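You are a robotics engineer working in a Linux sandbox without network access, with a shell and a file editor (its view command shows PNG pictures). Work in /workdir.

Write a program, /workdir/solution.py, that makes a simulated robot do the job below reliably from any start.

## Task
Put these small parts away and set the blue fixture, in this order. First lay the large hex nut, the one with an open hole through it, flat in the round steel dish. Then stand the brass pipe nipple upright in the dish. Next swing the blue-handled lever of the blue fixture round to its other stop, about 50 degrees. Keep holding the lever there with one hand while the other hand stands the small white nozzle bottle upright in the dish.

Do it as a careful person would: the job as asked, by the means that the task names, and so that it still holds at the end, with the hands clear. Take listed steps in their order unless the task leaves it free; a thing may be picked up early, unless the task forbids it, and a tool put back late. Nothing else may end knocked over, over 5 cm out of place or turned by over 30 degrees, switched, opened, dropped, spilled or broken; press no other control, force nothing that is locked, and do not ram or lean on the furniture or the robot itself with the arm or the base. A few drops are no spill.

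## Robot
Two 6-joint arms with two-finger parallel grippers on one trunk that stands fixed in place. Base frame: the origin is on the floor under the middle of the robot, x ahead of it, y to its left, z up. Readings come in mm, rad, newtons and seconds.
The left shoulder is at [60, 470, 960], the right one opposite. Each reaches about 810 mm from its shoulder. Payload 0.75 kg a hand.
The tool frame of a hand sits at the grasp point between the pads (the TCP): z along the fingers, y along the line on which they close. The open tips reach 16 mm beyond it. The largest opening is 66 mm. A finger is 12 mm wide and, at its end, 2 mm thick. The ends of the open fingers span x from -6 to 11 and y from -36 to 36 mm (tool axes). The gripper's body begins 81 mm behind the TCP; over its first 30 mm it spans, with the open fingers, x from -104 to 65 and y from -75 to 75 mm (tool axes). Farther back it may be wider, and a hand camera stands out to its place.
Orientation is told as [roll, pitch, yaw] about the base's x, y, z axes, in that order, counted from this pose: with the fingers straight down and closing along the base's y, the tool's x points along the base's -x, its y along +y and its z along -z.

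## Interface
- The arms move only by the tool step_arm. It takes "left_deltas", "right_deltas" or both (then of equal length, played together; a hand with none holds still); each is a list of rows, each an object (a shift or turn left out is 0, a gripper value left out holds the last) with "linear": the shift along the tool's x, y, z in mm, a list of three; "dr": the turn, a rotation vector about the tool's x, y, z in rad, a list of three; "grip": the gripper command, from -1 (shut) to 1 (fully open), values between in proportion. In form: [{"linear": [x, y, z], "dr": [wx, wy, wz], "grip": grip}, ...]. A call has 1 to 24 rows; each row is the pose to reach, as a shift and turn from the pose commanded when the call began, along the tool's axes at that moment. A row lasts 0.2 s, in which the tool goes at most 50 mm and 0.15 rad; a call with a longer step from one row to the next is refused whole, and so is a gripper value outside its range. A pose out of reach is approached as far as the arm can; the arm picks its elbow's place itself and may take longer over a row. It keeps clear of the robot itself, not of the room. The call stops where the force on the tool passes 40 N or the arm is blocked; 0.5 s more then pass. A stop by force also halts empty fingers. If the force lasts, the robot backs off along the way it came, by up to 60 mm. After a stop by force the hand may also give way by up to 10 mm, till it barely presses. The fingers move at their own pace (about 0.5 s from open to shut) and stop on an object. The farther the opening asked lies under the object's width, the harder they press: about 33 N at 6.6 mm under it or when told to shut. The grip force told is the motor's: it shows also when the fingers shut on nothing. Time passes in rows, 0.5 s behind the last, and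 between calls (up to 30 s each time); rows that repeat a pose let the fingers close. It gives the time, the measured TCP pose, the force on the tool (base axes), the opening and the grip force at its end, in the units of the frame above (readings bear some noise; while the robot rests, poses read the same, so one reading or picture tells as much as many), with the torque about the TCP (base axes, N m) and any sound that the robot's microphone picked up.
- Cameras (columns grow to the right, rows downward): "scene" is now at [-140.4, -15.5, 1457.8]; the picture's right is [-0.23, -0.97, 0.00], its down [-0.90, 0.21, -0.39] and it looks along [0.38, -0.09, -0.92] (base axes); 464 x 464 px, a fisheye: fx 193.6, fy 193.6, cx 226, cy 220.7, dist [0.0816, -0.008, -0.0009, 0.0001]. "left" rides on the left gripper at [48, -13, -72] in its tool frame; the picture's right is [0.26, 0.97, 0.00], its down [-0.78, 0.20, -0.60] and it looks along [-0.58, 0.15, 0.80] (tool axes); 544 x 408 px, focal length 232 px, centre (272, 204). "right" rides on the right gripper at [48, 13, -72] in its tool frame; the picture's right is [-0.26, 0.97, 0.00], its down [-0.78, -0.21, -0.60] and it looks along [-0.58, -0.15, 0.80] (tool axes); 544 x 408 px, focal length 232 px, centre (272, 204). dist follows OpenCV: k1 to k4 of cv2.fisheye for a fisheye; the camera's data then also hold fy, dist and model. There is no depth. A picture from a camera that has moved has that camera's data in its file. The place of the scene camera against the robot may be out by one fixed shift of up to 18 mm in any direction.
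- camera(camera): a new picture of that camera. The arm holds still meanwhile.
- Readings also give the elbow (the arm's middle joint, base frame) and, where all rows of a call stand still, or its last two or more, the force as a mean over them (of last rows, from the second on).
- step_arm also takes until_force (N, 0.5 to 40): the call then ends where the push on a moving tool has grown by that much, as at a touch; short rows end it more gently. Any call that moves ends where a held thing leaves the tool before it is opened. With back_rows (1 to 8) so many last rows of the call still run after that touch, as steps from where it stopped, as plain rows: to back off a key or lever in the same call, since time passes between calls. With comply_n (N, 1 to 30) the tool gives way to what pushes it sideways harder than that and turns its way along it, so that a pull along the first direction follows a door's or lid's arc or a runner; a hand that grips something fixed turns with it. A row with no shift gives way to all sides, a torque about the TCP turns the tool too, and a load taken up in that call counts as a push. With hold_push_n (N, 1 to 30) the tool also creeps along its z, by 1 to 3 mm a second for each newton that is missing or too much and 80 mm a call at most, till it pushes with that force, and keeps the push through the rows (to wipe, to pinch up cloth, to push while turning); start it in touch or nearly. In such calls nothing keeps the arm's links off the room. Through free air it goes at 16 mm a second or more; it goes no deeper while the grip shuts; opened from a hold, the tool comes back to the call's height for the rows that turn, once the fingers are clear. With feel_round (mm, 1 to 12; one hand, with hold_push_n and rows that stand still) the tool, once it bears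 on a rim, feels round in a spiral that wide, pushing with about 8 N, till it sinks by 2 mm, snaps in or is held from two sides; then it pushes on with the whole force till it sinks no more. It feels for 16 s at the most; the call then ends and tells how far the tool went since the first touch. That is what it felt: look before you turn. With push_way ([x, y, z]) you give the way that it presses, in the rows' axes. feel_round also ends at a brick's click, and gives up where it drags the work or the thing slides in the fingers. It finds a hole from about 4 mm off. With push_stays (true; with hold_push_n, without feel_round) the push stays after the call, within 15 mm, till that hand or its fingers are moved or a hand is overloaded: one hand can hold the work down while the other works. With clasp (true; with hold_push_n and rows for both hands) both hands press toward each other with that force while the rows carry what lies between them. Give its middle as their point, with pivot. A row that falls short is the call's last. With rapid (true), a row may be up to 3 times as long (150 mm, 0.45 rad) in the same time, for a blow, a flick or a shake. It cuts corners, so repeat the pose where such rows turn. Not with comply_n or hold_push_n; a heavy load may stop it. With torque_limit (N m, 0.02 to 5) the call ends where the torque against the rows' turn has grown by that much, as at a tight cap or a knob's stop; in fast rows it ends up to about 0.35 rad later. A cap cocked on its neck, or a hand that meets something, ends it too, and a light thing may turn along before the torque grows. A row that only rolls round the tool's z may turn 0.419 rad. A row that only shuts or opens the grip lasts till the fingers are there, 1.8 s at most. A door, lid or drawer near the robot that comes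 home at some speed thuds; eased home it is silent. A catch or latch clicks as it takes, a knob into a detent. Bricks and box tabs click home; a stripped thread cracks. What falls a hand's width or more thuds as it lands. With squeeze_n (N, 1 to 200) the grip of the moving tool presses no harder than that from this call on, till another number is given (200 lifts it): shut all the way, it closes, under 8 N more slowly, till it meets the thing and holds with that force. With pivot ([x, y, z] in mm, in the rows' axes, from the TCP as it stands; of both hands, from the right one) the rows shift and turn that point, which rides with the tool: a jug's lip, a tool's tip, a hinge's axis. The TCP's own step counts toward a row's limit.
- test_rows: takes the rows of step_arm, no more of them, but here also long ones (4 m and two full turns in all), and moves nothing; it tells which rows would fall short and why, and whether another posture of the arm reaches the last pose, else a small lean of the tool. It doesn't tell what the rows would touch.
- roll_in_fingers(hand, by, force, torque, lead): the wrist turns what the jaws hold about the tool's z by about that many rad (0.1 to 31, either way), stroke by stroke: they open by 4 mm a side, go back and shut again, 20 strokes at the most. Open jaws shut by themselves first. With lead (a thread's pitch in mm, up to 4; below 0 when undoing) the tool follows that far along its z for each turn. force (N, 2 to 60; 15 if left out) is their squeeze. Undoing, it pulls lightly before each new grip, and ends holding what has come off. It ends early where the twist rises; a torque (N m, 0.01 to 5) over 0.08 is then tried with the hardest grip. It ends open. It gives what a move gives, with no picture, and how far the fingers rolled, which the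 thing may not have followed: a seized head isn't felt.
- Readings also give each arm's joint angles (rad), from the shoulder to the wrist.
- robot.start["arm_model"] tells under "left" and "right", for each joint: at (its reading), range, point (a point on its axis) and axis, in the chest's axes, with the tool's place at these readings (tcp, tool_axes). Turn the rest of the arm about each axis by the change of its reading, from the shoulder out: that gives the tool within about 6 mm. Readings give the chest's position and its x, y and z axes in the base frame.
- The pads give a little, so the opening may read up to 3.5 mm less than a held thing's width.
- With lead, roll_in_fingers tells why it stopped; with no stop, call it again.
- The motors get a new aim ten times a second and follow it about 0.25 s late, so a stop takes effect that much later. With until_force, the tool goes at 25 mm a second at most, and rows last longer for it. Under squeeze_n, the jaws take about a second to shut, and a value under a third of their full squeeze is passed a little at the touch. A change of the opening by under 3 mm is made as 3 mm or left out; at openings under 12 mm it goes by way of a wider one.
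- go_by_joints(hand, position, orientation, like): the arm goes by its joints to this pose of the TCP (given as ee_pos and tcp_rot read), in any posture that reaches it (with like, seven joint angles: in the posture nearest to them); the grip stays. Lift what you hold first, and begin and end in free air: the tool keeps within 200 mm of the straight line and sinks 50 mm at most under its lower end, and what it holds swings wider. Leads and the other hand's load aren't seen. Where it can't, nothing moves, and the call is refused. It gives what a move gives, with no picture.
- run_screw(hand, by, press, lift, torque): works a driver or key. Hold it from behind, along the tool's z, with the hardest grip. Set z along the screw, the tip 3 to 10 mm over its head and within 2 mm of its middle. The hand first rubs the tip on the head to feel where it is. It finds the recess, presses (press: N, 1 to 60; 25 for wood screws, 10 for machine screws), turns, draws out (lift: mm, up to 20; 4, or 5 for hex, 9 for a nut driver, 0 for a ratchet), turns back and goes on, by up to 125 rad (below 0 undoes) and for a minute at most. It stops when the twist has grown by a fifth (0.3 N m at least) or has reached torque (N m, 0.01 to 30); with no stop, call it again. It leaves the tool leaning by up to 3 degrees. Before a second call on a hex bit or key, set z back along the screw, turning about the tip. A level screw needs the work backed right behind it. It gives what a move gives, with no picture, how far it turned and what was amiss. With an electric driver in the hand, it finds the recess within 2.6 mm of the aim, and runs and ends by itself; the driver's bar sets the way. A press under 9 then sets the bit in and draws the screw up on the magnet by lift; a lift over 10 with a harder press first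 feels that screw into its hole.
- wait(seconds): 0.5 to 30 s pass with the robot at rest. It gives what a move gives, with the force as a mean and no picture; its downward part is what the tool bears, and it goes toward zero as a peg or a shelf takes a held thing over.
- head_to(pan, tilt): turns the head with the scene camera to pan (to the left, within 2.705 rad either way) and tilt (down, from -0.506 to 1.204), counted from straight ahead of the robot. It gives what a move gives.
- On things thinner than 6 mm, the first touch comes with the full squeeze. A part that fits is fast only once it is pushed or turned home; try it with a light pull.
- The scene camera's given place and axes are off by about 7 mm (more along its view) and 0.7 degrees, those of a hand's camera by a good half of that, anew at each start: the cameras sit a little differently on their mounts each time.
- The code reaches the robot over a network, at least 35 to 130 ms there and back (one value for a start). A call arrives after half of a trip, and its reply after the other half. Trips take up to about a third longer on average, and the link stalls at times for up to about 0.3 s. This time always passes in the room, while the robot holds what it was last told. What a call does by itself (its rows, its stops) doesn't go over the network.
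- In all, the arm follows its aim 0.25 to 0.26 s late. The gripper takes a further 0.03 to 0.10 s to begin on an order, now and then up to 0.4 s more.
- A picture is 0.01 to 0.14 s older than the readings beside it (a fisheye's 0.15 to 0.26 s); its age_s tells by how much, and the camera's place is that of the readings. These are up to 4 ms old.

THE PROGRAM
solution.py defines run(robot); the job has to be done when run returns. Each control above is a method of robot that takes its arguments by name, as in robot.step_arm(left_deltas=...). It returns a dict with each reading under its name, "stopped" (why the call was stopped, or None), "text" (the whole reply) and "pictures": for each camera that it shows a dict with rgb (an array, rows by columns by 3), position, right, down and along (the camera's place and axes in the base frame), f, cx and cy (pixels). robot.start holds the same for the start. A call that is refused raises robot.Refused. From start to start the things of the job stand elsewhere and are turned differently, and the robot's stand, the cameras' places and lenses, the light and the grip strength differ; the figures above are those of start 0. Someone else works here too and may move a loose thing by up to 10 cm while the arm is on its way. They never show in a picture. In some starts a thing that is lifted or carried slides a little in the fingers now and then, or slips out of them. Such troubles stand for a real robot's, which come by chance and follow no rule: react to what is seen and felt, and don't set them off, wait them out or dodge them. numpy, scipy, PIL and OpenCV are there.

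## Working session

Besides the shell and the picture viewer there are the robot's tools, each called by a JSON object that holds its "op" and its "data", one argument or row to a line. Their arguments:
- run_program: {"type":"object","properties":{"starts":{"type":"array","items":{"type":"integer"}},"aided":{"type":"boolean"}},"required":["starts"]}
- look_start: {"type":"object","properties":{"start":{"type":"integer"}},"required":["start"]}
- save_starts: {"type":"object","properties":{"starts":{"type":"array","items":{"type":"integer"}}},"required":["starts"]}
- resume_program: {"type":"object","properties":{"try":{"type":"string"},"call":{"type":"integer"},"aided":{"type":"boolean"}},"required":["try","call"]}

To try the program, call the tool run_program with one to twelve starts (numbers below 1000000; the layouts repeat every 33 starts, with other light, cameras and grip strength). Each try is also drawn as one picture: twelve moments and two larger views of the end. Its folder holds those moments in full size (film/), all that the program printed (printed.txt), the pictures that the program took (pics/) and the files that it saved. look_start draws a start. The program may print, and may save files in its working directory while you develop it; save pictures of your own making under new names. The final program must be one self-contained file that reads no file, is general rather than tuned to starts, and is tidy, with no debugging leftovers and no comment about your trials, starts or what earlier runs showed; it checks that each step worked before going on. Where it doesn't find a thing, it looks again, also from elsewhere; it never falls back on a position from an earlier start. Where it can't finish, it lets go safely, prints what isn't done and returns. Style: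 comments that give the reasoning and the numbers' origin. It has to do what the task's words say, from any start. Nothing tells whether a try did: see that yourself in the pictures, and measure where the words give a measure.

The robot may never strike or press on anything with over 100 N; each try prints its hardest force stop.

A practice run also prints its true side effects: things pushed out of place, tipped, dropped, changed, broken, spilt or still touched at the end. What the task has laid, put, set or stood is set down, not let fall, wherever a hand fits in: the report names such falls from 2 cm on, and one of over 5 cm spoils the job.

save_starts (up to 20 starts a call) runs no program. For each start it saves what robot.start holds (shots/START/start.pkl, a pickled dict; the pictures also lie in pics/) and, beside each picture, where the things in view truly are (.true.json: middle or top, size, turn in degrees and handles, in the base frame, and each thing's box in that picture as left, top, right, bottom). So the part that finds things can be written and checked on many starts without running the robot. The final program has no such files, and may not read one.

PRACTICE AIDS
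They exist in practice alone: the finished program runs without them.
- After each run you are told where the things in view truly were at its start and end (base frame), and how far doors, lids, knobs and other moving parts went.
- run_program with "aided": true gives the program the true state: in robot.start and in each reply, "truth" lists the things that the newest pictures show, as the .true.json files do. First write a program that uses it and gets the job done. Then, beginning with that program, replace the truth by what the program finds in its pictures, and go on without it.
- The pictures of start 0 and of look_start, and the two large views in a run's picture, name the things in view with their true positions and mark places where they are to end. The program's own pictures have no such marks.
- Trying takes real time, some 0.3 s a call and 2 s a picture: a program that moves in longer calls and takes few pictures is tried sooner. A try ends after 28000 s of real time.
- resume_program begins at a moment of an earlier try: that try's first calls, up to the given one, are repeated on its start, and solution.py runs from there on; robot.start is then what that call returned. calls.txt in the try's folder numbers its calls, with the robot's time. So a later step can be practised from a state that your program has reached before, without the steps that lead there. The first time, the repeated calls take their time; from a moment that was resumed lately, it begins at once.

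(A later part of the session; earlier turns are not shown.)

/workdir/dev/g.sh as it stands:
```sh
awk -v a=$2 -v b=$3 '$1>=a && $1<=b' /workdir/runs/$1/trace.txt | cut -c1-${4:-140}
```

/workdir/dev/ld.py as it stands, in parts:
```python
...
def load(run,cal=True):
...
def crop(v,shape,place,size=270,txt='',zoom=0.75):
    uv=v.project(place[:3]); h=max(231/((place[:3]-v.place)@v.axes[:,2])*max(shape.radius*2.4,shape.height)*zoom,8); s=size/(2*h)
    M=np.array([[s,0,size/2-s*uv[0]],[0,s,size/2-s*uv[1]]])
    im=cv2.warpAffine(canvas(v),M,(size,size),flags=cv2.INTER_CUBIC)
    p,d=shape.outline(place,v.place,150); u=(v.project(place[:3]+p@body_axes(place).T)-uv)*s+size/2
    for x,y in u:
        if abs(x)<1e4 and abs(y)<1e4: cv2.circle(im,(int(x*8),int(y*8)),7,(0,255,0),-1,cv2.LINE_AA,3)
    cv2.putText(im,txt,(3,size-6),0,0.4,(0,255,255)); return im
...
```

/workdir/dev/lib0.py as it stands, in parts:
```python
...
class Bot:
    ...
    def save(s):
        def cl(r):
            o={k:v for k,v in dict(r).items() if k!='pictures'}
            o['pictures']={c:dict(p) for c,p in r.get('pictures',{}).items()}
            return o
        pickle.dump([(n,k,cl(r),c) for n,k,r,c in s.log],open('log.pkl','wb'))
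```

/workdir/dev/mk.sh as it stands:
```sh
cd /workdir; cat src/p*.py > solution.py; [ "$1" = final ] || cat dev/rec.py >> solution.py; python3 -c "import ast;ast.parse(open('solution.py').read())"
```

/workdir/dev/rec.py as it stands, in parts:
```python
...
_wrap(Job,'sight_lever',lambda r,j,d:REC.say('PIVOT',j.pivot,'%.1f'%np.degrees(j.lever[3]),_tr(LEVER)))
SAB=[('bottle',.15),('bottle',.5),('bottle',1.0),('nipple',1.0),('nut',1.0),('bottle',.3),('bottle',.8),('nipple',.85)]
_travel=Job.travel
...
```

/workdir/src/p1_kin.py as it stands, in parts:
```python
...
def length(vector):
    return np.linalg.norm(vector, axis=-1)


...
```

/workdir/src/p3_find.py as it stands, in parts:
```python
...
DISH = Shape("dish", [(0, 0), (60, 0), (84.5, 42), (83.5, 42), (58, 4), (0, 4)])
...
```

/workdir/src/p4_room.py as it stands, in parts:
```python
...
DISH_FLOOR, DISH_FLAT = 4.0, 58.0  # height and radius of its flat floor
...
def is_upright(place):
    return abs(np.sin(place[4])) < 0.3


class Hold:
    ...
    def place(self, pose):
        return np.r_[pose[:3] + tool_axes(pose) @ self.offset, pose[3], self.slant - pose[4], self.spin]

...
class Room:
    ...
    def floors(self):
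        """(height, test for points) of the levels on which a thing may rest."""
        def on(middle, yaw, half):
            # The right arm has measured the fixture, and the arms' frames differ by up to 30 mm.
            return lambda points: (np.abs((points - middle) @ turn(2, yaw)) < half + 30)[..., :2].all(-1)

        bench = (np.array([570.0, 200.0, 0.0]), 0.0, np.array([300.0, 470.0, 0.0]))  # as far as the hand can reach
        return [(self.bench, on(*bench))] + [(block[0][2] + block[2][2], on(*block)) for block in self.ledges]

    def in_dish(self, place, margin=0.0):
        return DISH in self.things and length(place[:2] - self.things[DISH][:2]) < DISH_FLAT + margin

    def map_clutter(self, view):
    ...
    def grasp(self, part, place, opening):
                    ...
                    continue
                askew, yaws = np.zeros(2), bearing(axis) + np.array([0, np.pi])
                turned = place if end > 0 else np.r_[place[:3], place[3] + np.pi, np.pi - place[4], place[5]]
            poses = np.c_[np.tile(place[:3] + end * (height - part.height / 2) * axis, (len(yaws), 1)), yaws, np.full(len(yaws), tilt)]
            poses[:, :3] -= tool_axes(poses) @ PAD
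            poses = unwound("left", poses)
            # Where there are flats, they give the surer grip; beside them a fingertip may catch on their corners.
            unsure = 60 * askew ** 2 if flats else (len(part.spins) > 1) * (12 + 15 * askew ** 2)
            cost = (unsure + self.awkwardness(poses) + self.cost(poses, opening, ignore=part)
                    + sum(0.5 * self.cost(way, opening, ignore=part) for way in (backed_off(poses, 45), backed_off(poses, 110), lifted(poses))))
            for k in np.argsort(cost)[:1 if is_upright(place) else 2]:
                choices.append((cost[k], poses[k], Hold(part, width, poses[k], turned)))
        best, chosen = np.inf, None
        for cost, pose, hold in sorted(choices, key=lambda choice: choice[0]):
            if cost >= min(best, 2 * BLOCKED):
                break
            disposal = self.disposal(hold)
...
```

{"op": "run_program", "data": {
  "starts": [33,35,37,39,40,42,43,44],
  "aided": true
}}

```text
start 33: the program ran to its end; ended at 352 s after 188 calls; force stops 0; side effects: far nipple tipped; picture: runs/016_start33/film.png
truly, at the start (base frame, mm): heavy hex nut middle [629.0, 281.0, 888.0], turned -23.0 degrees; steel sorting dish middle [374.0, 110.0, 901.0], turned -120.0 degrees; brass pipe nipple middle [576.0, 388.0, 903.0], turned -74.0 degrees; blue holding fixture swing arm middle [527.0, -408.0, 896.0], turned to 0.0 degrees (shut 0.0, open 50.0); thread lock bottle middle [340.0, -150.0, 1002.0], turned 90.0 degrees; impact driver middle [604.0, 551.0, 1031.0], turned -22.0 degrees; battery pack middle [613.0, 547.0, 901.0], turned -22.0 degrees; impact driver socket middle [681.0, 520.0, 1105.0], turned to 0.0 degrees (shut 0.0, open 360.0)
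truly, at the end (base frame, mm): heavy hex nut middle [407.0, 115.0, 892.0], turned -31.0 degrees; steel sorting dish middle [375.0, 109.0, 901.0], turned -120.0 degrees; brass pipe nipple middle [366.0, 79.0, 907.0], turned -51.0 degrees; blue holding fixture swing arm middle [553.0, -347.0, 896.0], turned to 50.0 degrees (shut 0.0, open 50.0); thread lock bottle middle [360.0, 127.0, 921.0], turned 73.0 degrees; hammer middle [565.0, 30.0, 896.0], turned 94.0 degrees; small combination spanner middle [820.0, -49.0, 899.0], turned 110.0 degrees; build record pad middle [870.0, -50.0, 888.0], turned 98.0 degrees
truly, parts that move: blue holding fixture swing arm turns from 0 (shut) to 50 (open) degrees: 0 at the start, 0 to 50 on the way, 50 at the end; impact driver socket turns from 0 (shut) to 360 (open) degrees: 0 at the start, 0 to 0 on the way, 0 at the end; impact driver trigger slides from 0 (shut) to 6 (open) mm: -0 at the start, -0 to -0 on the way, -0 at the end; impact driver battery catch turns from 0 (shut) to 12 (open) degrees: -0 at the start, -0 to -0 on the way, -0 at the end
DROP ('nipple', 1.0) [356.5 76.7 957.4 | -38 1 29]
SETBACK 72 the nipple slipped out of the fingers
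SETBACK 95 the fingers got no proper grip on the nipple
SETBACK 108 the fingers got no proper grip on the nipple
The nut, the nipple and the bottle are in the dish, and the lever is at its other stop.
cpu 88 calls 189 t 351.7

start 35: the program ran to its end; ended at 299 s after 176 calls; force stops 0; side effects: none; picture: runs/016_start35/film.png
truly, at the start (base frame, mm): heavy hex nut middle [682.0, 413.0, 888.0], turned -103.0 degrees; steel sorting dish middle [385.0, 279.0, 901.0], turned -77.0 degrees; brass pipe nipple middle [550.0, 393.0, 903.0], turned 88.0 degrees; blue holding fixture swing arm middle [527.0, -358.0, 896.0], turned to 0.0 degrees (shut 0.0, open 50.0); thread lock bottle middle [340.0, -100.0, 1002.0], turned 90.0 degrees; impact driver middle [604.0, 601.0, 1031.0], turned -22.0 degrees; impact driver trigger middle [634.0, 589.0, 1053.0], slid to -0.0 (shut 0.0, open 6.0); gearbox housing middle [577.0, 1017.0, 1226.0], turned 90.0 degrees; battery pack middle [613.0, 597.0, 901.0], turned -22.0 degrees; impact driver socket middle [681.0, 570.0, 1105.0], turned to 0.0 degrees (shut 0.0, open 360.0)
truly, at the end (base frame, mm): heavy hex nut middle [412.0, 292.0, 892.0], turned -116.0 degrees; steel sorting dish middle [385.0, 279.0, 901.0], turned -77.0 degrees; brass pipe nipple middle [391.0, 243.0, 907.0], turned 53.0 degrees; blue holding fixture swing arm middle [553.0, -297.0, 896.0], turned to 50.0 degrees (shut 0.0, open 50.0); thread lock bottle middle [360.0, 293.0, 921.0], turned -48.0 degrees; hammer middle [565.0, 80.0, 896.0], turned 94.0 degrees; impact driver middle [604.0, 601.0, 1031.0], turned -22.0 degrees; battery pack middle [613.0, 597.0, 901.0], turned -22.0 degrees; small combination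 spanner middle [820.0, 1.0, 899.0], turned 110.0 degrees; impact driver socket middle [681.0, 570.0, 1105.0], turned to 0.0 degrees (shut 0.0, open 360.0)
truly, parts that move: blue holding fixture swing arm turns from 0 (shut) to 50 (open) degrees: 0 at the start, 0 to 50 on the way, 50 at the end; impact driver trigger slides from 0 (shut) to 6 (open) mm: -0 at the start, -0 to -0 on the way, -0 at the end; impact driver socket turns from 0 (shut) to 360 (open) degrees: 0 at the start, 0 to 0 on the way, 0 at the end; impact driver battery catch turns from 0 (shut) to 12 (open) degrees: -0 at the start, -0 to -0 on the way, -0 at the end
DROP ('bottle', 0.8) [362.8 241.2 1014.3 | -8 -1 59]
SETBACK 116 the bottle slipped out of the fingers
The nut, the nipple and the bottle are in the dish, and the lever is at its other stop.
cpu 48 calls 177 t 298.9

start 37: the program ran to its end; ended at 260 s after 160 calls; force stops 0; side effects: none; picture: runs/016_start37/film.png
truly, at the start (base frame, mm): heavy hex nut middle [539.0, 354.0, 888.0], turned 138.0 degrees; steel sorting dish middle [391.0, 417.0, 901.0], turned -14.0 degrees; brass pipe nipple middle [676.0, 434.0, 903.0], turned 123.0 degrees; blue holding fixture swing arm middle [527.0, -308.0, 896.0], turned to 0.0 degrees (shut 0.0, open 50.0); thread lock bottle middle [340.0, -50.0, 1002.0], turned 90.0 degrees; hammer middle [565.0, 130.0, 896.0], turned 94.0 degrees
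truly, at the end (base frame, mm): heavy hex nut middle [409.0, 439.0, 892.0], turned -154.0 degrees; steel sorting dish middle [391.0, 417.0, 901.0], turned -14.0 degrees; brass pipe nipple middle [405.0, 383.0, 907.0], turned 76.0 degrees; blue holding fixture swing arm middle [553.0, -247.0, 896.0], turned to 50.0 degrees (shut 0.0, open 50.0); thread lock bottle middle [362.0, 425.0, 921.0], turned 156.0 degrees; hammer middle [565.0, 130.0, 896.0], turned 94.0 degrees; impact driver middle [604.0, 651.0, 1031.0], turned -22.0 degrees; pipe plug middle [654.0, 541.0, 894.0], turned -10.0 degrees; battery pack middle [613.0, 647.0, 901.0], turned -22.0 degrees; impact driver socket middle [681.0, 620.0, 1105.0], turned to 0.0 degrees (shut 0.0, open 360.0); small combination spanner middle [820.0, 51.0, 899.0], turned 110.0 degrees; build record pad middle [870.0, 50.0, 888.0], turned 98.0 degrees
truly, parts that move: blue holding fixture swing arm turns from 0 (shut) to 50 (open) degrees: 0 at the start, 0 to 50 on the way, 50 at the end; impact driver trigger slides from 0 (shut) to 6 (open) mm: -0 at the start, -0 to -0 on the way, -0 at the end; impact driver socket turns from 0 (shut) to 360 (open) degrees: 0 at the start, 0 to 0 on the way, 0 at the end; impact driver battery catch turns from 0 (shut) to 12 (open) degrees: -0 at the start, -0 to -0 on the way, -0 at the end
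SETBACK 63 the nipple is not where it was
DROP ('bottle', 1.0) [355.3 423.2 974.2 | 6 -0 60]
SETBACK 128 the bottle slipped out of the fingers
The nut, the nipple and the bottle are in the dish, and the lever is at its other stop.
cpu 39 calls 161 t 259.5

start 39: the program ran to its end; ended at 273 s after 163 calls; force stops 0; side effects: none; picture: runs/016_start39/film.png
truly, at the start (base frame, mm): steel sorting dish middle [406.0, 365.0, 901.0], turned -162.0 degrees; brass pipe nipple middle [747.0, 334.0, 903.0], turned 100.0 degrees; blue holding fixture swing arm middle [527.0, -358.0, 896.0], turned to 0.0 degrees (shut 0.0, open 50.0); thread lock bottle middle [340.0, -100.0, 1002.0], turned 90.0 degrees; impact driver middle [604.0, 601.0, 1031.0], turned -22.0 degrees; battery pack middle [613.0, 597.0, 901.0], turned -22.0 degrees
truly, at the end (base frame, mm): heavy hex nut middle [432.0, 386.0, 892.0], turned -160.0 degrees; steel sorting dish middle [406.0, 365.0, 901.0], turned -162.0 degrees; brass pipe nipple middle [413.0, 342.0, 907.0], turned 160.0 degrees; blue holding fixture swing arm middle [553.0, -297.0, 896.0], turned to 50.0 degrees (shut 0.0, open 50.0); thread lock bottle middle [379.0, 374.0, 921.0], turned 29.0 degrees; hammer middle [565.0, 80.0, 896.0], turned 94.0 degrees; impact driver middle [604.0, 601.0, 1031.0], turned -22.0 degrees; pipe plug middle [654.0, 491.0, 894.0], turned -10.0 degrees; battery pack middle [613.0, 597.0, 901.0], turned -22.0 degrees; small combination spanner middle [820.0, 1.0, 899.0], turned 110.0 degrees; build record pad middle [870.0, 0.0, 888.0], turned 98.0 degrees
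truly, parts that move: blue holding fixture swing arm turns from 0 (shut) to 50 (open) degrees: 0 at the start, 0 to 50 on the way, 50 at the end; impact driver trigger slides from 0 (shut) to 6 (open) mm: -0 at the start, -0 to -0 on the way, -0 at the end; impact driver socket turns from 0 (shut) to 360 (open) degrees: 0 at the start, 0 to 0 on the way, 0 at the end; impact driver battery catch turns from 0 (shut) to 12 (open) degrees: -0 at the start, -0 to -0 on the way, -0 at the end
STOP 41 stopped in row 4 (left hand): the held thing left the tool; the comman
SETBACK 42 the nut slipped out of the fingers
DROP ('bottle', 0.8) [371.5 298.3 1018.3 | -48 -2 60]
SETBACK 130 the bottle slipped out of the fingers
The nut, the nipple and the bottle are in the dish, and the lever is at its other stop.
cpu 39 calls 164 t 272.6

start 40: the program ran to its end; ended at 273 s after 161 calls; force stops 0; side effects: none; picture: runs/016_start40/film.png
truly, at the start (base frame, mm): heavy hex nut middle [525.0, 343.0, 888.0], turned -152.0 degrees; steel sorting dish middle [359.0, 91.0, 901.0], turned -170.0 degrees; brass pipe nipple middle [726.0, 346.0, 903.0], turned -73.0 degrees; blue holding fixture swing arm middle [527.0, -458.0, 896.0], turned to 0.0 degrees (shut 0.0, open 50.0); thread lock bottle middle [340.0, -200.0, 1002.0], turned 90.0 degrees; hammer middle [565.0, -20.0, 896.0], turned 94.0 degrees
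truly, at the end (base frame, mm): heavy hex nut middle [392.0, 95.0, 892.0], turned -139.0 degrees; steel sorting dish middle [359.0, 91.0, 901.0], turned -170.0 degrees; brass pipe nipple middle [347.0, 57.0, 907.0], turned -175.0 degrees; blue holding fixture swing arm middle [553.0, -397.0, 896.0], turned to 50.0 degrees (shut 0.0, open 50.0); thread lock bottle middle [346.0, 108.0, 921.0], turned 46.0 degrees; hammer middle [565.0, -20.0, 896.0], turned 94.0 degrees; small combination spanner middle [820.0, -99.0, 899.0], turned 110.0 degrees
truly, parts that move: blue holding fixture swing arm turns from 0 (shut) to 50 (open) degrees: 0 at the start, 0 to 50 on the way, 50 at the end; impact driver socket turns from 0 (shut) to 360 (open) degrees: 0 at the start, 0 to 0 on the way, 0 at the end; impact driver trigger slides from 0 (shut) to 6 (open) mm: -0 at the start, -0 to -0 on the way, -0 at the end; impact driver battery catch turns from 0 (shut) to 12 (open) degrees: -0 at the start, -0 to -0 on the way, -0 at the end
DROP ('nut', 1.0) [390.2 98.2 952.2 | -18 -1 30]
SETBACK 47 the nut slipped out of the fingers
SETBACK 83 the nipple is not where it was
The nut, the nipple and the bottle are in the dish, and the lever is at its other stop.
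cpu 43 calls 162 t 272.8

start 42: the program ran to its end; ended at 251 s after 145 calls; force stops 0; side effects: none; picture: runs/016_start42/film.png
truly, at the start (base frame, mm): heavy hex nut middle [640.0, 375.0, 888.0], turned 153.0 degrees; steel sorting dish middle [377.0, 272.0, 901.0], turned -166.0 degrees; brass pipe nipple middle [558.0, 461.0, 903.0], turned -110.0 degrees; blue holding fixture swing arm middle [527.0, -358.0, 896.0], turned to 0.0 degrees (shut 0.0, open 50.0); thread lock bottle middle [340.0, -100.0, 1002.0], turned 90.0 degrees; impact driver middle [604.0, 601.0, 1031.0], turned -22.0 degrees; battery pack middle [613.0, 597.0, 901.0], turned -22.0 degrees; impact driver socket middle [681.0, 570.0, 1105.0], turned to 0.0 degrees (shut 0.0, open 360.0)
truly, at the end (base frame, mm): heavy hex nut middle [405.0, 286.0, 892.0], turned 108.0 degrees; steel sorting dish middle [377.0, 272.0, 901.0], turned -166.0 degrees; brass pipe nipple middle [378.0, 236.0, 907.0], turned 87.0 degrees; blue holding fixture swing arm middle [553.0, -297.0, 896.0], turned to 50.0 degrees (shut 0.0, open 50.0); thread lock bottle middle [353.0, 286.0, 921.0], turned 146.0 degrees; hammer middle [565.0, 80.0, 896.0], turned 94.0 degrees; impact driver middle [604.0, 601.0, 1031.0], turned -22.0 degrees; small combination spanner middle [820.0, 1.0, 899.0], turned 110.0 degrees; battery pack middle [613.0, 597.0, 901.0], turned -22.0 degrees; impact driver socket middle [681.0, 570.0, 1105.0], turned to 0.0 degrees (shut 0.0, open 360.0); build record pad middle [870.0, 0.0, 888.0], turned 98.0 degrees
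truly, parts that move: blue holding fixture swing arm turns from 0 (shut) to 50 (open) degrees: 0 at the start, 0 to 50 on the way, 50 at the end; impact driver socket turns from 0 (shut) to 360 (open) degrees: 0 at the start, 0 to 0 on the way, 0 at the end; impact driver trigger slides from 0 (shut) to 6 (open) mm: -0 at the start, -0 to -0 on the way, -0 at the end; impact driver battery catch turns from 0 (shut) to 12 (open) degrees: -0 at the start, -0 to -0 on the way, -0 at the end
SETBACK 62 the nipple is not where it was
DROP ('bottle', 0.15) [344.6 -72.6 1019.8 | -57 0 60]
The nut, the nipple and the bottle are in the dish, and the lever is at its other stop.
cpu 38 calls 146 t 250.8

start 43: the program ran to its end; ended at 236 s after 150 calls; force stops 0; side effects: heavy hex nut was let fall 5 cm into its place; picture: runs/016_start43/film.png
truly, at the start (base frame, mm): heavy hex nut middle [515.0, 305.0, 888.0], turned 95.0 degrees; steel sorting dish middle [365.0, 242.0, 901.0], turned 16.0 degrees; brass pipe nipple middle [574.0, 461.0, 903.0], turned -96.0 degrees; blue holding fixture swing arm middle [527.0, -358.0, 896.0], turned to 0.0 degrees (shut 0.0, open 50.0); thread lock bottle middle [340.0, -100.0, 1002.0], turned 90.0 degrees; hammer middle [565.0, 80.0, 896.0], turned 94.0 degrees
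truly, at the end (base frame, mm): heavy hex nut middle [394.0, 253.0, 892.0], turned 117.0 degrees; steel sorting dish middle [365.0, 242.0, 901.0], turned 16.0 degrees; brass pipe nipple middle [368.0, 209.0, 907.0], turned -159.0 degrees; blue holding fixture swing arm middle [553.0, -297.0, 896.0], turned to 50.0 degrees (shut 0.0, open 50.0); thread lock bottle middle [341.0, 259.0, 921.0], turned 83.0 degrees; hammer middle [565.0, 80.0, 896.0], turned 94.0 degrees; pipe plug middle [654.0, 491.0, 894.0], turned -10.0 degrees; small combination spanner middle [820.0, 1.0, 899.0], turned 110.0 degrees; impact driver middle [604.0, 601.0, 1031.0], turned -22.0 degrees; battery pack middle [613.0, 597.0, 901.0], turned -22.0 degrees
truly, parts that move: blue holding fixture swing arm turns from 0 (shut) to 50 (open) degrees: 0 at the start, 0 to 50 on the way, 50 at the end; impact driver trigger slides from 0 (shut) to 6 (open) mm: -0 at the start, -0 to -0 on the way, -0 at the end; impact driver socket turns from 0 (shut) to 360 (open) degrees: 0 at the start, 0 to 0 on the way, 0 at the end; impact driver battery catch turns from 0 (shut) to 12 (open) degrees: -0 at the start, -0 to -0 on the way, -0 at the end
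DROP ('nut', 1.0) [409.8 268.1 953.1 | -0 -1 29]
SETBACK 47 the nut slipped out of the fingers
The nut, the nipple and the bottle are in the dish, and the lever is at its other stop.
cpu 37 calls 151 t 235.7

start 44: the program ran to its end; ended at 275 s after 161 calls; force stops 0; side effects: none; picture: runs/016_start44/film.png
truly, at the start (base frame, mm): heavy hex nut middle [563.0, 384.0, 888.0], turned -125.0 degrees; steel sorting dish middle [365.0, 101.0, 901.0], turned -92.0 degrees; brass pipe nipple middle [741.0, 315.0, 903.0], turned -10.0 degrees; blue holding fixture swing arm middle [527.0, -408.0, 896.0], turned to 0.0 degrees (shut 0.0, open 50.0); thread lock bottle middle [340.0, -150.0, 1002.0], turned 90.0 degrees; hammer middle [565.0, 30.0, 896.0], turned 94.0 degrees
truly, at the end (base frame, mm): heavy hex nut middle [395.0, 105.0, 892.0], turned 162.0 degrees; steel sorting dish middle [365.0, 101.0, 901.0], turned -92.0 degrees; brass pipe nipple middle [354.0, 67.0, 907.0], turned -113.0 degrees; blue holding fixture swing arm middle [553.0, -347.0, 896.0], turned to 50.0 degrees (shut 0.0, open 50.0); thread lock bottle middle [347.0, 124.0, 921.0], turned 78.0 degrees; hammer middle [565.0, 30.0, 896.0], turned 94.0 degrees; small combination spanner middle [820.0, -49.0, 899.0], turned 110.0 degrees
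truly, parts that move: blue holding fixture swing arm turns from 0 (shut) to 50 (open) degrees: 0 at the start, 0 to 50 on the way, 50 at the end; impact driver socket turns from 0 (shut) to 360 (open) degrees: 0 at the start, 0 to 0 on the way, 0 at the end; impact driver trigger slides from 0 (shut) to 6 (open) mm: -0 at the start, -0 to -0 on the way, -0 at the end; impact driver battery catch turns from 0 (shut) to 12 (open) degrees: -0 at the start, -0 to -0 on the way, -0 at the end
SETBACK 37 the nut is not where it was
DROP ('nut', 1.0) [393.8 113.5 953.5 | -31 -0 29]
SETBACK 59 the nut slipped out of the fingers
The nut, the nipple and the bottle are in the dish, and the lever is at its other stop.
cpu 41 calls 162 t 274.4
```

```bash
cd /workdir; sh dev/g.sh 016_start33 72 135 135 | grep  "look_at\|grip left 0\|SETB\|match\|GRASP\|find\|HOVER" | sed 's/true \[[^]]*\] y[-0-9.]* t0//'; python3 - <<'E'
import pickle,glob,collections
N={}
for f in sorted(glob.glob('/workdir/runs/01[56]_start*/log.pkl'))[:]:
    l=pickle.load(open(f,'rb'))
    dy=None
    for n,k,r in l:
        for t in r.get('truth') or []:
            if 'swing' in t['name']: o=(t['pivot'][0]-475,t['pivot'][1]+350)
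    for n,k,r in l:
        for t in r.get('truth') or []:
            N.setdefault(t['name'],(t['centre'][0]-o[0],t['centre'][1]-o[1],t['centre'][2],t.get('size')))
for k,v in N.items(): print(k,v)
E
```

```text
72 t127   grip left 0 -> 0.0 25.5
72 t127 SETBACK the nipple slipped out of the fingers
77 t134 look_at [358.4  75.7 892.1] [343.4 96.4 1015.8 | -53 12]
77 t134   match nipple upright 0.38 [539.2 137.7 903.3 | 0 0 11] true [417.0, 87.0, 907.0] y-60.0 t180 
77 t134   match nipple lying 0.44 [553.6 132.0 891.9 | 88 90 0] true [417.0, 87.0, 907.0] y-60.0 t180 
79 t144 look_at [553.6 132.  891.9] [525.8 154.0 1011.2 | -34 17]
79 t144   find nipple 0.19/0.12 [555.0 126.7 893.1 | 89 92 0] d [ 1.4 -5.4  1.2] true [417.0, 87.0, 907.0] y-60.0 t180 
79 t144   match nipple upright 0.21 [540.3 142.4 901.3 | 0 0 41] true [417.0, 87.0, 907.0] y-60.0 t180 
79 t144   match nipple lying 0.27 [539.8 139.8 892.4 | 19 90 0] true [417.0, 87.0, 907.0] y-60.0 t180 
81 t155 look_at [304.1 147.5 892.1] [284.5 167.5 1015.0 | -53 12]
81 t155   match nipple upright 0.27 [515.2 52.5 901.4 | 0 0 42] true [417.0, 87.0, 907.0] y-60.0 t180 
81 t155   match nipple lying 0.32 [437.2 8.8 957.5 | 131 90 0] true [417.0, 87.0, 907.0] y-60.0 t180 
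83 t164 look_at [437.2   8.8 957.5] [407.2 47.7 1069.4 | -51 22]
83 t164   find nipple 0.08/0.01 [433.9 8.6 957.2 | 128 92 0] d [-3.3 -0.2 -0.3] true [417.0, 87.0, 907.0] y-60.0 t180 
83 t164   match nipple upright 0.40 [400.9 -1.6 986.1 | 0 0 -1] true [417.0, 87.0, 907.0] y-60.0 t180 
83 t164   match nipple lying 0.34 [428.0 69.3 892.3 | 136 90 0] true [417.0, 87.0, 907.0] y-60.0 t180 
85 t175 look_at [400.9  -1.6 986.1] [343.9 39.7 1087.7 | -37 34]
85 t175   find nipple 0.05/0.01 [399.9 3.0 985.6 | 0 0 -4] d [-1.   4.5 -0.5] true [417.0, 87.0, 907.0] y-60.0 t180 
85 t175   match nipple upright 0.46 [413.8 78.2 901.6 | 0 0 30] true [417.0, 87.0, 907.0] y-60.0 t180 
85 t175   match nipple lying 0.36 [421.8 81.9 891.9 | 101 90 0] true [417.0, 87.0, 907.0] y-60.0 t180 
87 t186 look_at [413.8  78.2 901.6] [393.2 123.0 1019.2 | -65 23]
87 t186   find nipple 0.35/0.44 [413.3 74.4 902.6 | 0 0 28] d [-0.5 -3.8  1. ] true [417.0, 87.0, 907.0] y-60.0 t180 
87 t186 GRASP nipple ('[413.4 74.2 929.1 | -47 17]', 20, 'cost 1.4', 'disp 0.0')
95 t197   grip left 0 -> 26.0 33.2
95 t197 SETBACK the fingers got no proper grip on the nipple
100 t204 look_at [413.5  76.1 904.3] [395.9 93.1 1028.9 | -48 11]
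100 t204   match nipple upright 0.57 [414.7 75.3 901.1 | 0 0 42] true [417.0, 86.0, 907.0] y-45.0 t180 
100 t204 GRASP nipple ('[415.3 74.9 927.6 | -33 14]', 20, 'cost 0.1', 'disp 0.0')
108 t217   grip left 0 -> 26.1 32.7
108 t217 SETBACK the fingers got no proper grip on the nipple
113 t224 look_at [414.3  76.1 902.3] [397.1 95.3 1028.7 | -48 12]
113 t224   match nipple upright 0.52 [412.9 75.1 901.5 | 0 0 58] true [415.0, 87.0, 907.0] y-30.0 t180 
113 t224   match nipple lying 0.38 [416.1 66.3 892.2 | 0 90 0] true [415.0, 87.0, 907.0] y-30.0 t180 
115 t237 look_at [412.9  75.1 901.5] [403.3 156.9 997.4 | -82 40]
115 t237   find nipple 0.34/0.45 [411.3 71.3 903.8 | 0 0 58] d [-1.6 -3.8  2.3] true [415.0, 87.0, 907.0] y-30.0 t180 
115 t237 GRASP nipple ('[411.9 71.0 930.3 | -32 14]', 20, 'cost 0.0', 'disp 0.0')
124 t253   grip left 0 -> 19.1 32.8
130 t260 HOVER [357.2 73.4 931.3 | -53 19] cost 0.0
heavy hex nut (515.0, 255.0, 888.0, [34.0, 34.0, 17.0])
steel sorting dish (365.0, 192.0, 901.0, [170.0, 166.0, 42.0])
brass pipe nipple (574.0, 411.0, 903.0, [31.0, 27.0, 46.0])
blue holding fixture swing arm (528.0, -408.0, 896.0, None)
thread lock bottle (340.0, -150.0, 1002.0, [28.0, 28.0, 75.0])
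hammer (565.0, 30.0, 896.0, [310.0, 106.0, 31.0])
impact driver (604.0, 551.0, 1031.0, [132.0, 72.0, 217.0])
impact driver trigger (634.0, 539.0, 1053.0, None)
battery pack (613.0, 547.0, 901.0, [122.0, 80.0, 42.0])
pipe plug (654.0, 441.0, 894.0, [25.0, 24.0, 28.0])
impact driver socket (681.0, 520.0, 1105.0, None)
impact driver battery catch (672.0, 524.0, 904.0, None)
small combination spanner (820.0, -49.0, 899.0, [154.0, 29.0, 6.0])
build record pad (870.0, -50.0, 888.0, [320.0, 250.0, 16.0])
stubby screwdriver (920.0, 30.0, 912.0, [95.0, 36.0, 33.0])
rugged tablet (1065.0, 222.0, 889.0, [230.0, 145.0, 19.0])
gearbox housing (577.0, 967.0, 1226.0, [618.0, 647.0, 692.0])
```

```bash
cd /workdir; python3 - <<'E'
import pickle,numpy as np
from PIL import Image,ImageDraw
def crops(run,calls):
    l=pickle.load(open(f'/workdir/runs/{run}/log.pkl','rb')); out=[]
    for c in calls:
        n,k,r=l[c]
        if n!='camera': print(run,c,'no pic'); continue
        t=[t for t in r['truth'] if 'nipple' in t['name']]
        if not t: continue
        t=t[0]; b=t.get('box') or t.get('boxes')
        if isinstance(b,dict): b=b['left']
        if b is None:
            F=[f for f in pickle.load(open(f'/workdir/runs/{run}/fits.pkl','rb')) if f[0]==c and f[1]=='nipple']
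            if not F: continue
            f=F[-1]; p=r['pictures']['left']; cc=(f[2][:3]-f[4])@f[5]; u,v=p['cx']+p['f']*cc[0]/cc[2],p['cy']+p['f']*cc[1]/cc[2]
        else: u,v=(b[0]+b[2])/2,(b[1]+b[3])/2
        im=Image.fromarray(np.asarray(r['pictures']['left']['rgb'],np.uint8)).crop((u-65,v-65,u+65,v+65)).resize((390,390),Image.BICUBIC)
        ImageDraw.Draw(im).text((3,3),f"{run} {c} tilt {t['tilt']}",fill='yellow'); out.append(im)
    return out
a=crops('016_start33',[62,64,121,123])+crops('014_start23',[61,63,78,80])
m=Image.new('RGB',(4*390,2*390))
for k,i in enumerate(a): m.paste(i,((k%4)*390,(k//4)*390))
m.save('v/a.png')
for run in ('014_start23','015_start38','016_start33'):
    l=pickle.load(open(f'/workdir/runs/{run}/log.pkl','rb'))
    print(run,[t for n,k,r in l for t in r.get('truth') or [] if 'nipple' in t['name']][-1])
E
```

```text
016_start33 121 no pic
016_start33 123 no pic
014_start23 {'name': 'brass pipe nipple', 'centre': [453.0, 187.0, 907.0], 'size': [31.0, 27.0, 46.0], 'yaw': 85.0, 'tilt': 0, 'foot_top_z': [884.0, 930.0]}
015_start38 {'name': 'brass pipe nipple', 'centre': [363.0, 327.0, 907.0], 'size': [31.0, 27.0, 46.0], 'yaw': -137.0, 'tilt': 0, 'foot_top_z': [884.0, 930.0]}
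016_start33 {'name': 'brass pipe nipple', 'centre': [366.0, 79.0, 907.0], 'size': [31.0, 27.0, 46.0], 'yaw': -51.0, 'tilt': 180, 'foot_top_z': [884.0, 930.0]}
```

View /workdir/v/a.png

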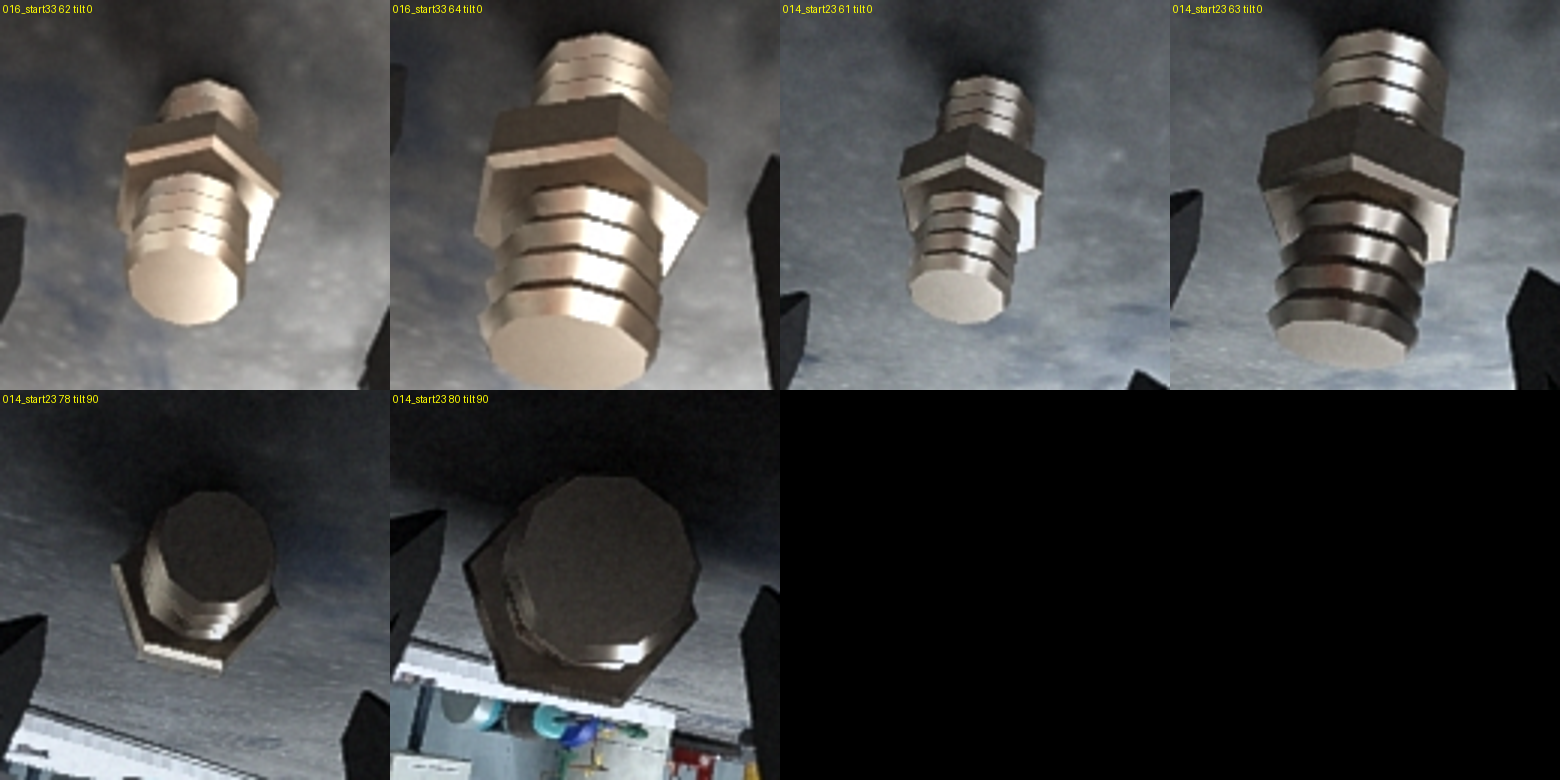

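```bash
cd /workdir; cat > dev/c1.py <<'E'
import pickle,numpy as np,sys
from PIL import Image,ImageDraw
def crops(run,calls,name='nipple',h=70):
    l=pickle.load(open(f'/workdir/runs/{run}/log.pkl','rb')); out=[]
    FF=pickle.load(open(f'/workdir/runs/{run}/fits.pkl','rb'))
    for c in calls:
        n,k,r=l[c]
        if n!='camera': continue
        t=[t for t in r.get('truth') or [] if name in t['name']]
        F=[f for f in FF if f[0]==c and f[1]==name]
        if not F: continue
        f=max(F,key=lambda f:f[3]); p=r['pictures']['left']; cc=(f[2][:3]-f[4])@f[5]; u,v=p['cx']+p['f']*cc[0]/cc[2],p['cy']+p['f']*cc[1]/cc[2]
        im=Image.fromarray(np.asarray(r['pictures']['left']['rgb'],np.uint8)).crop((u-h,v-h+10,u+h,v+h+10)).resize((390,390),Image.BICUBIC)
        ImageDraw.Draw(im).text((3,3),f"{run} {c} tilt {t and t[0]['tilt']}",fill='yellow'); out.append(im)
    return out
a=[]
for s in sys.argv[1:]:
    run,cs=s.split(':'); a+=crops(run,[int(c) for c in cs.split(',')])
m=Image.new('RGB',(4*390,(len(a)+3)//4*390))
for k,i in enumerate(a): m.paste(i,((k%4)*390,(k//4)*390))
m.save('/workdir/v/a.png')
E
python3 dev/c1.py 016_start33:64,93,94,106,107,115,120,122,123,124,126,128,130
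```

```text
(no output)
```

View /workdir/v/a.png

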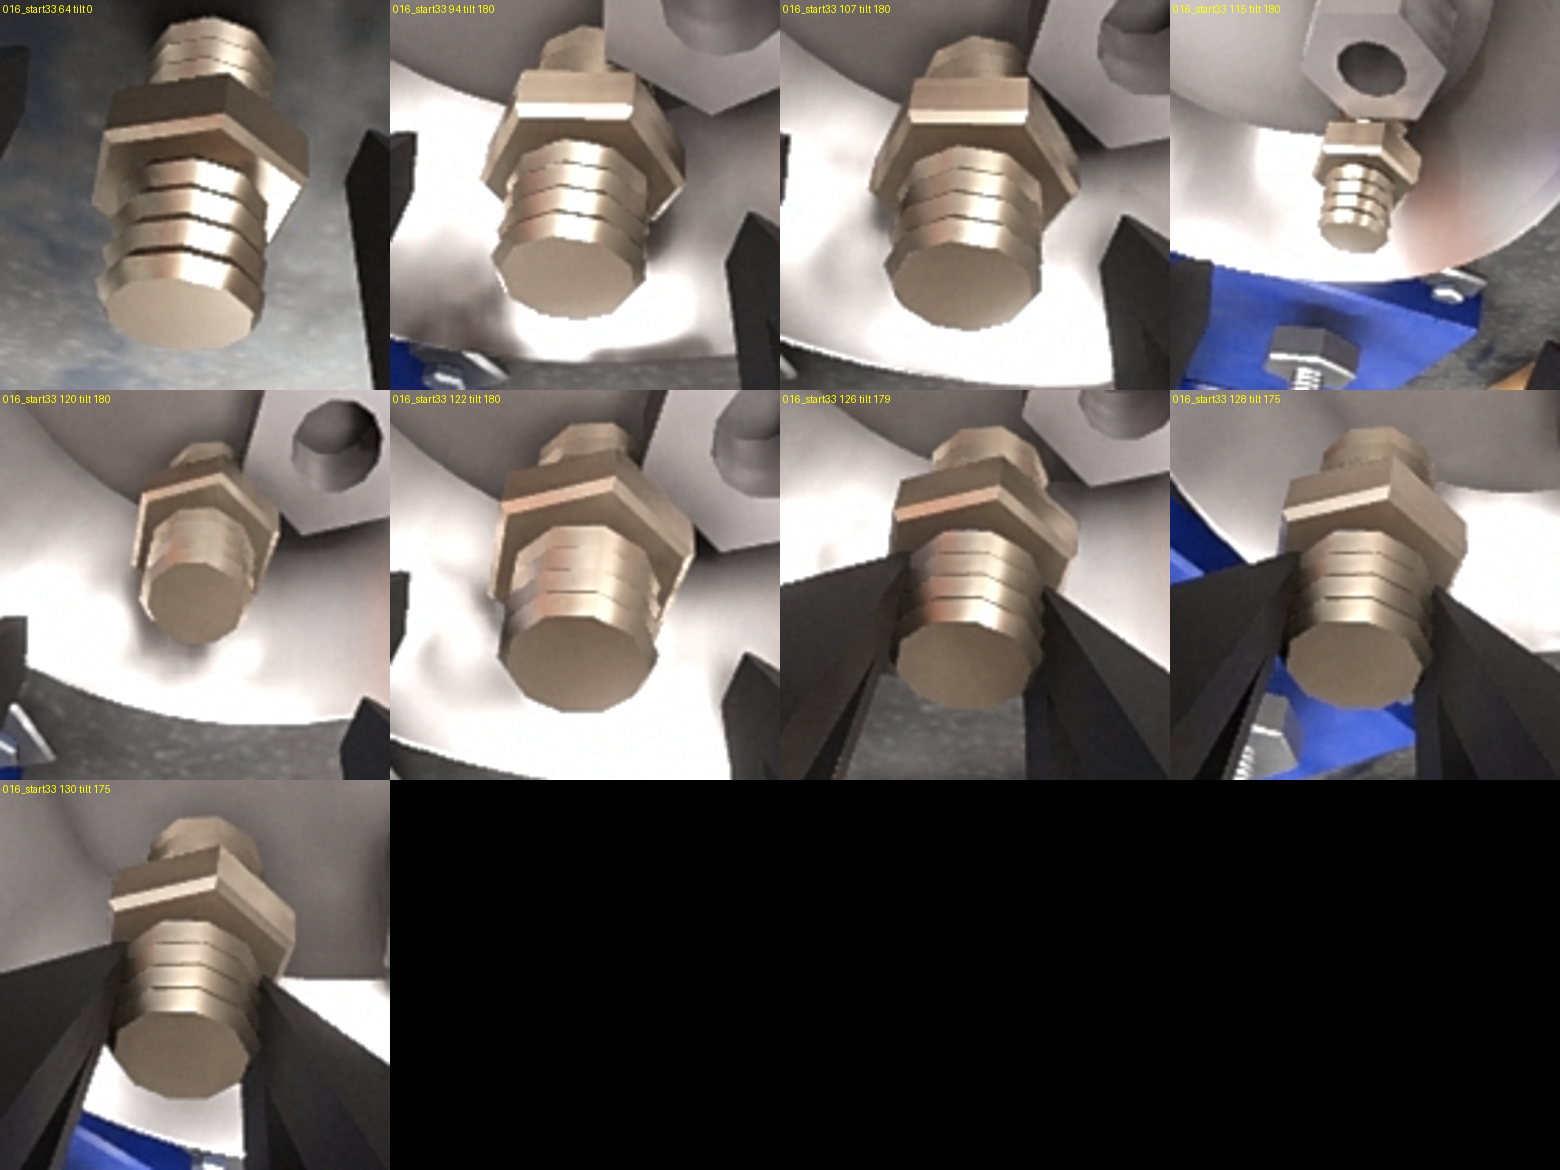

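```bash
cd /workdir; for r in 35:116 37:128 39:130; do sh dev/g.sh 016_start${r%:*} ${r#*:} 200 135 | grep  "grip left 0\|SETB\|match\|GRASP\|find\|HOVER" | grep -v lever; echo; done
```

```text
116 t193   grip left 0 -> 0.0 22.7
116 t193 SETBACK the bottle slipped out of the fingers
120 t200   match bottle upright 0.44 [461.2 251.4 914.8 | 0 0 0] true [359.0, 298.0, 898.0] y165.0 t90 
120 t200   match bottle lying 0.89 [369.1 301.2 892.1 | 75 90 0] true [359.0, 298.0, 898.0] y165.0 t90 
120 t200 GRASP bottle ('[369.1 301.0 899.2 | 75 -23]', 28, 'cost 65.9', 'disp 58.8')
129 t225   grip left 0 -> 26.8 14.0
137 t243 HOVER [480.4 489.8 916.1 | -29 67] cost 11.7
148 t261   match bottle upright 1.08 [499.7 479.2 916.0 | 0 0 0] true [494.0, 475.0, 917.0] y-19.0 t0 
148 t261 GRASP bottle ('[500.9 479.2 918.9 | -0 11]', 28, 'cost 0.0', 'disp 0.0')
156 t272   grip left 0 -> 26.8 13.5
162 t280 HOVER [365.4 297.0 918.4 | -29 11] cost 0.0

128 t218   grip left 0 -> 0.0 20.8
128 t218 SETBACK the bottle slipped out of the fingers
132 t223   match bottle upright 0.97 [359.5 421.2 916.3 | 0 0 0] true [360.0, 421.0, 921.0] y155.0 t0 
132 t223 GRASP bottle ('[360.7 421.0 919.2 | -8 11]', 28, 'cost 0.0', 'disp 0.0')
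140 t234   grip left 0 -> 26.6 15.5
146 t240 HOVER [358.7 422.3 921.0 | -9 12] cost 0.0

130 t221   grip left 0 -> 0.0 24.5
130 t221 SETBACK the bottle slipped out of the fingers
134 t227   match bottle upright 1.19 [366.4 279.9 918.1 | 0 0 0] true [365.0, 276.0, 917.0] y113.0 t0 
134 t227 GRASP bottle ('[366.1 279.2 921.1 | 68 23]', 28, 'cost 1.7', 'disp 0.3')
142 t242   grip left 0 -> 26.9 14.1
149 t254 HOVER [376.7 377.7 924.4 | -16 23] cost 0.0
```

```bash
cd /workdir; python3 - <<'E'
def sub(f,a,b):
    s=open(f).read(); assert s.count(a)==1,(f,a,s.count(a)); open(f,'w').write(s.replace(a,b))
P3,P4,P5,P6='src/p3_find.py','src/p4_room.py','src/p5_arm.py','src/p6_job.py'
sub(P4,"""        bench = (np.array([570.0, 200.0, 0.0]), 0.0, np.array([300.0, 470.0, 0.0]))  # as far as the hand can reach
        return [(self.bench, on(*bench))] + [(block[0][2] + block[2][2], on(*block)) for block in self.ledges]

    def in_dish(self, place, margin=0.0):
        return DISH in self.things and length(place[:2] - self.things[DISH][:2]) < DISH_FLAT + margin
""","""        in_reach = on(np.array([570.0, 200.0, 0.0]), 0.0, np.array([300.0, 470.0, 0.0]))
        return ([(self.bench, lambda points: in_reach(points) & ~self.in_dish(points)), (self.bench + DISH_FLOOR, self.in_dish)]
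                + [(block[0][2] + block[2][2], on(*block)) for block in self.ledges])

    def in_dish(self, places, margin=0.0):
        \"\"\"Whether places lie over the dish's flat floor; never, while the dish is missing.\"\"\"
        return length(places[..., :2] - self.things.get(DISH, np.full(2, np.inf))[:2]) < DISH_FLAT + margin
""")
sub(P4,"""            cost = (unsure + self.awkwardness""","""            if not is_upright(place) and part.reversible:
                # Its ends look alike, but one that fell while carried has toppled with its top toward the dish.
                unsure += 25 * (end * axis @ (self.things[DISH] - place)[:3] < 0)
            cost = (unsure + self.awkwardness""")
s=open('dev/rec.py').read()
s=s.replace("SAB=[('bottle',.15),('bottle',.5),('bottle',1.0),('nipple',1.0),('nut',1.0),('bottle',.3),('bottle',.8),('nipple',.85)]","SAB=[('bottle',.25),('bottle',.5),('nipple',.25),('nipple',1.0),('nipple',.5),('bottle',.35),('nut',.4),('nipple',.85)]")
open('dev/rec.py','w').write(s)
E
sh dev/mk.sh; python3 dev/d2.py 0 2>&1 | cut -c1-200; grep -n "things\[DISH\]" src/*.py | cut -c1-150
```

```text
0 nut -23/17 w32 c6 d5 h80 x403 | nip -14/11 w27 c0 d1 h55 x364 | bot -68/46 w28 c0 d5 h99 x337 5s
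src/p4_room.py:242:        dish = self.things[DISH]
src/p4_room.py:312:                unsure += 25 * (end * axis @ (self.things[DISH] - place)[:3] < 0)
src/p6_job.py:272:                before = self.room.things[DISH]
src/p6_job.py:274:                    spot = spot + (self.room.things[DISH] - before)[:3]
src/p6_job.py:326:        view = self.look_at(self.room.things[DISH], 120) or self.left.look()
```

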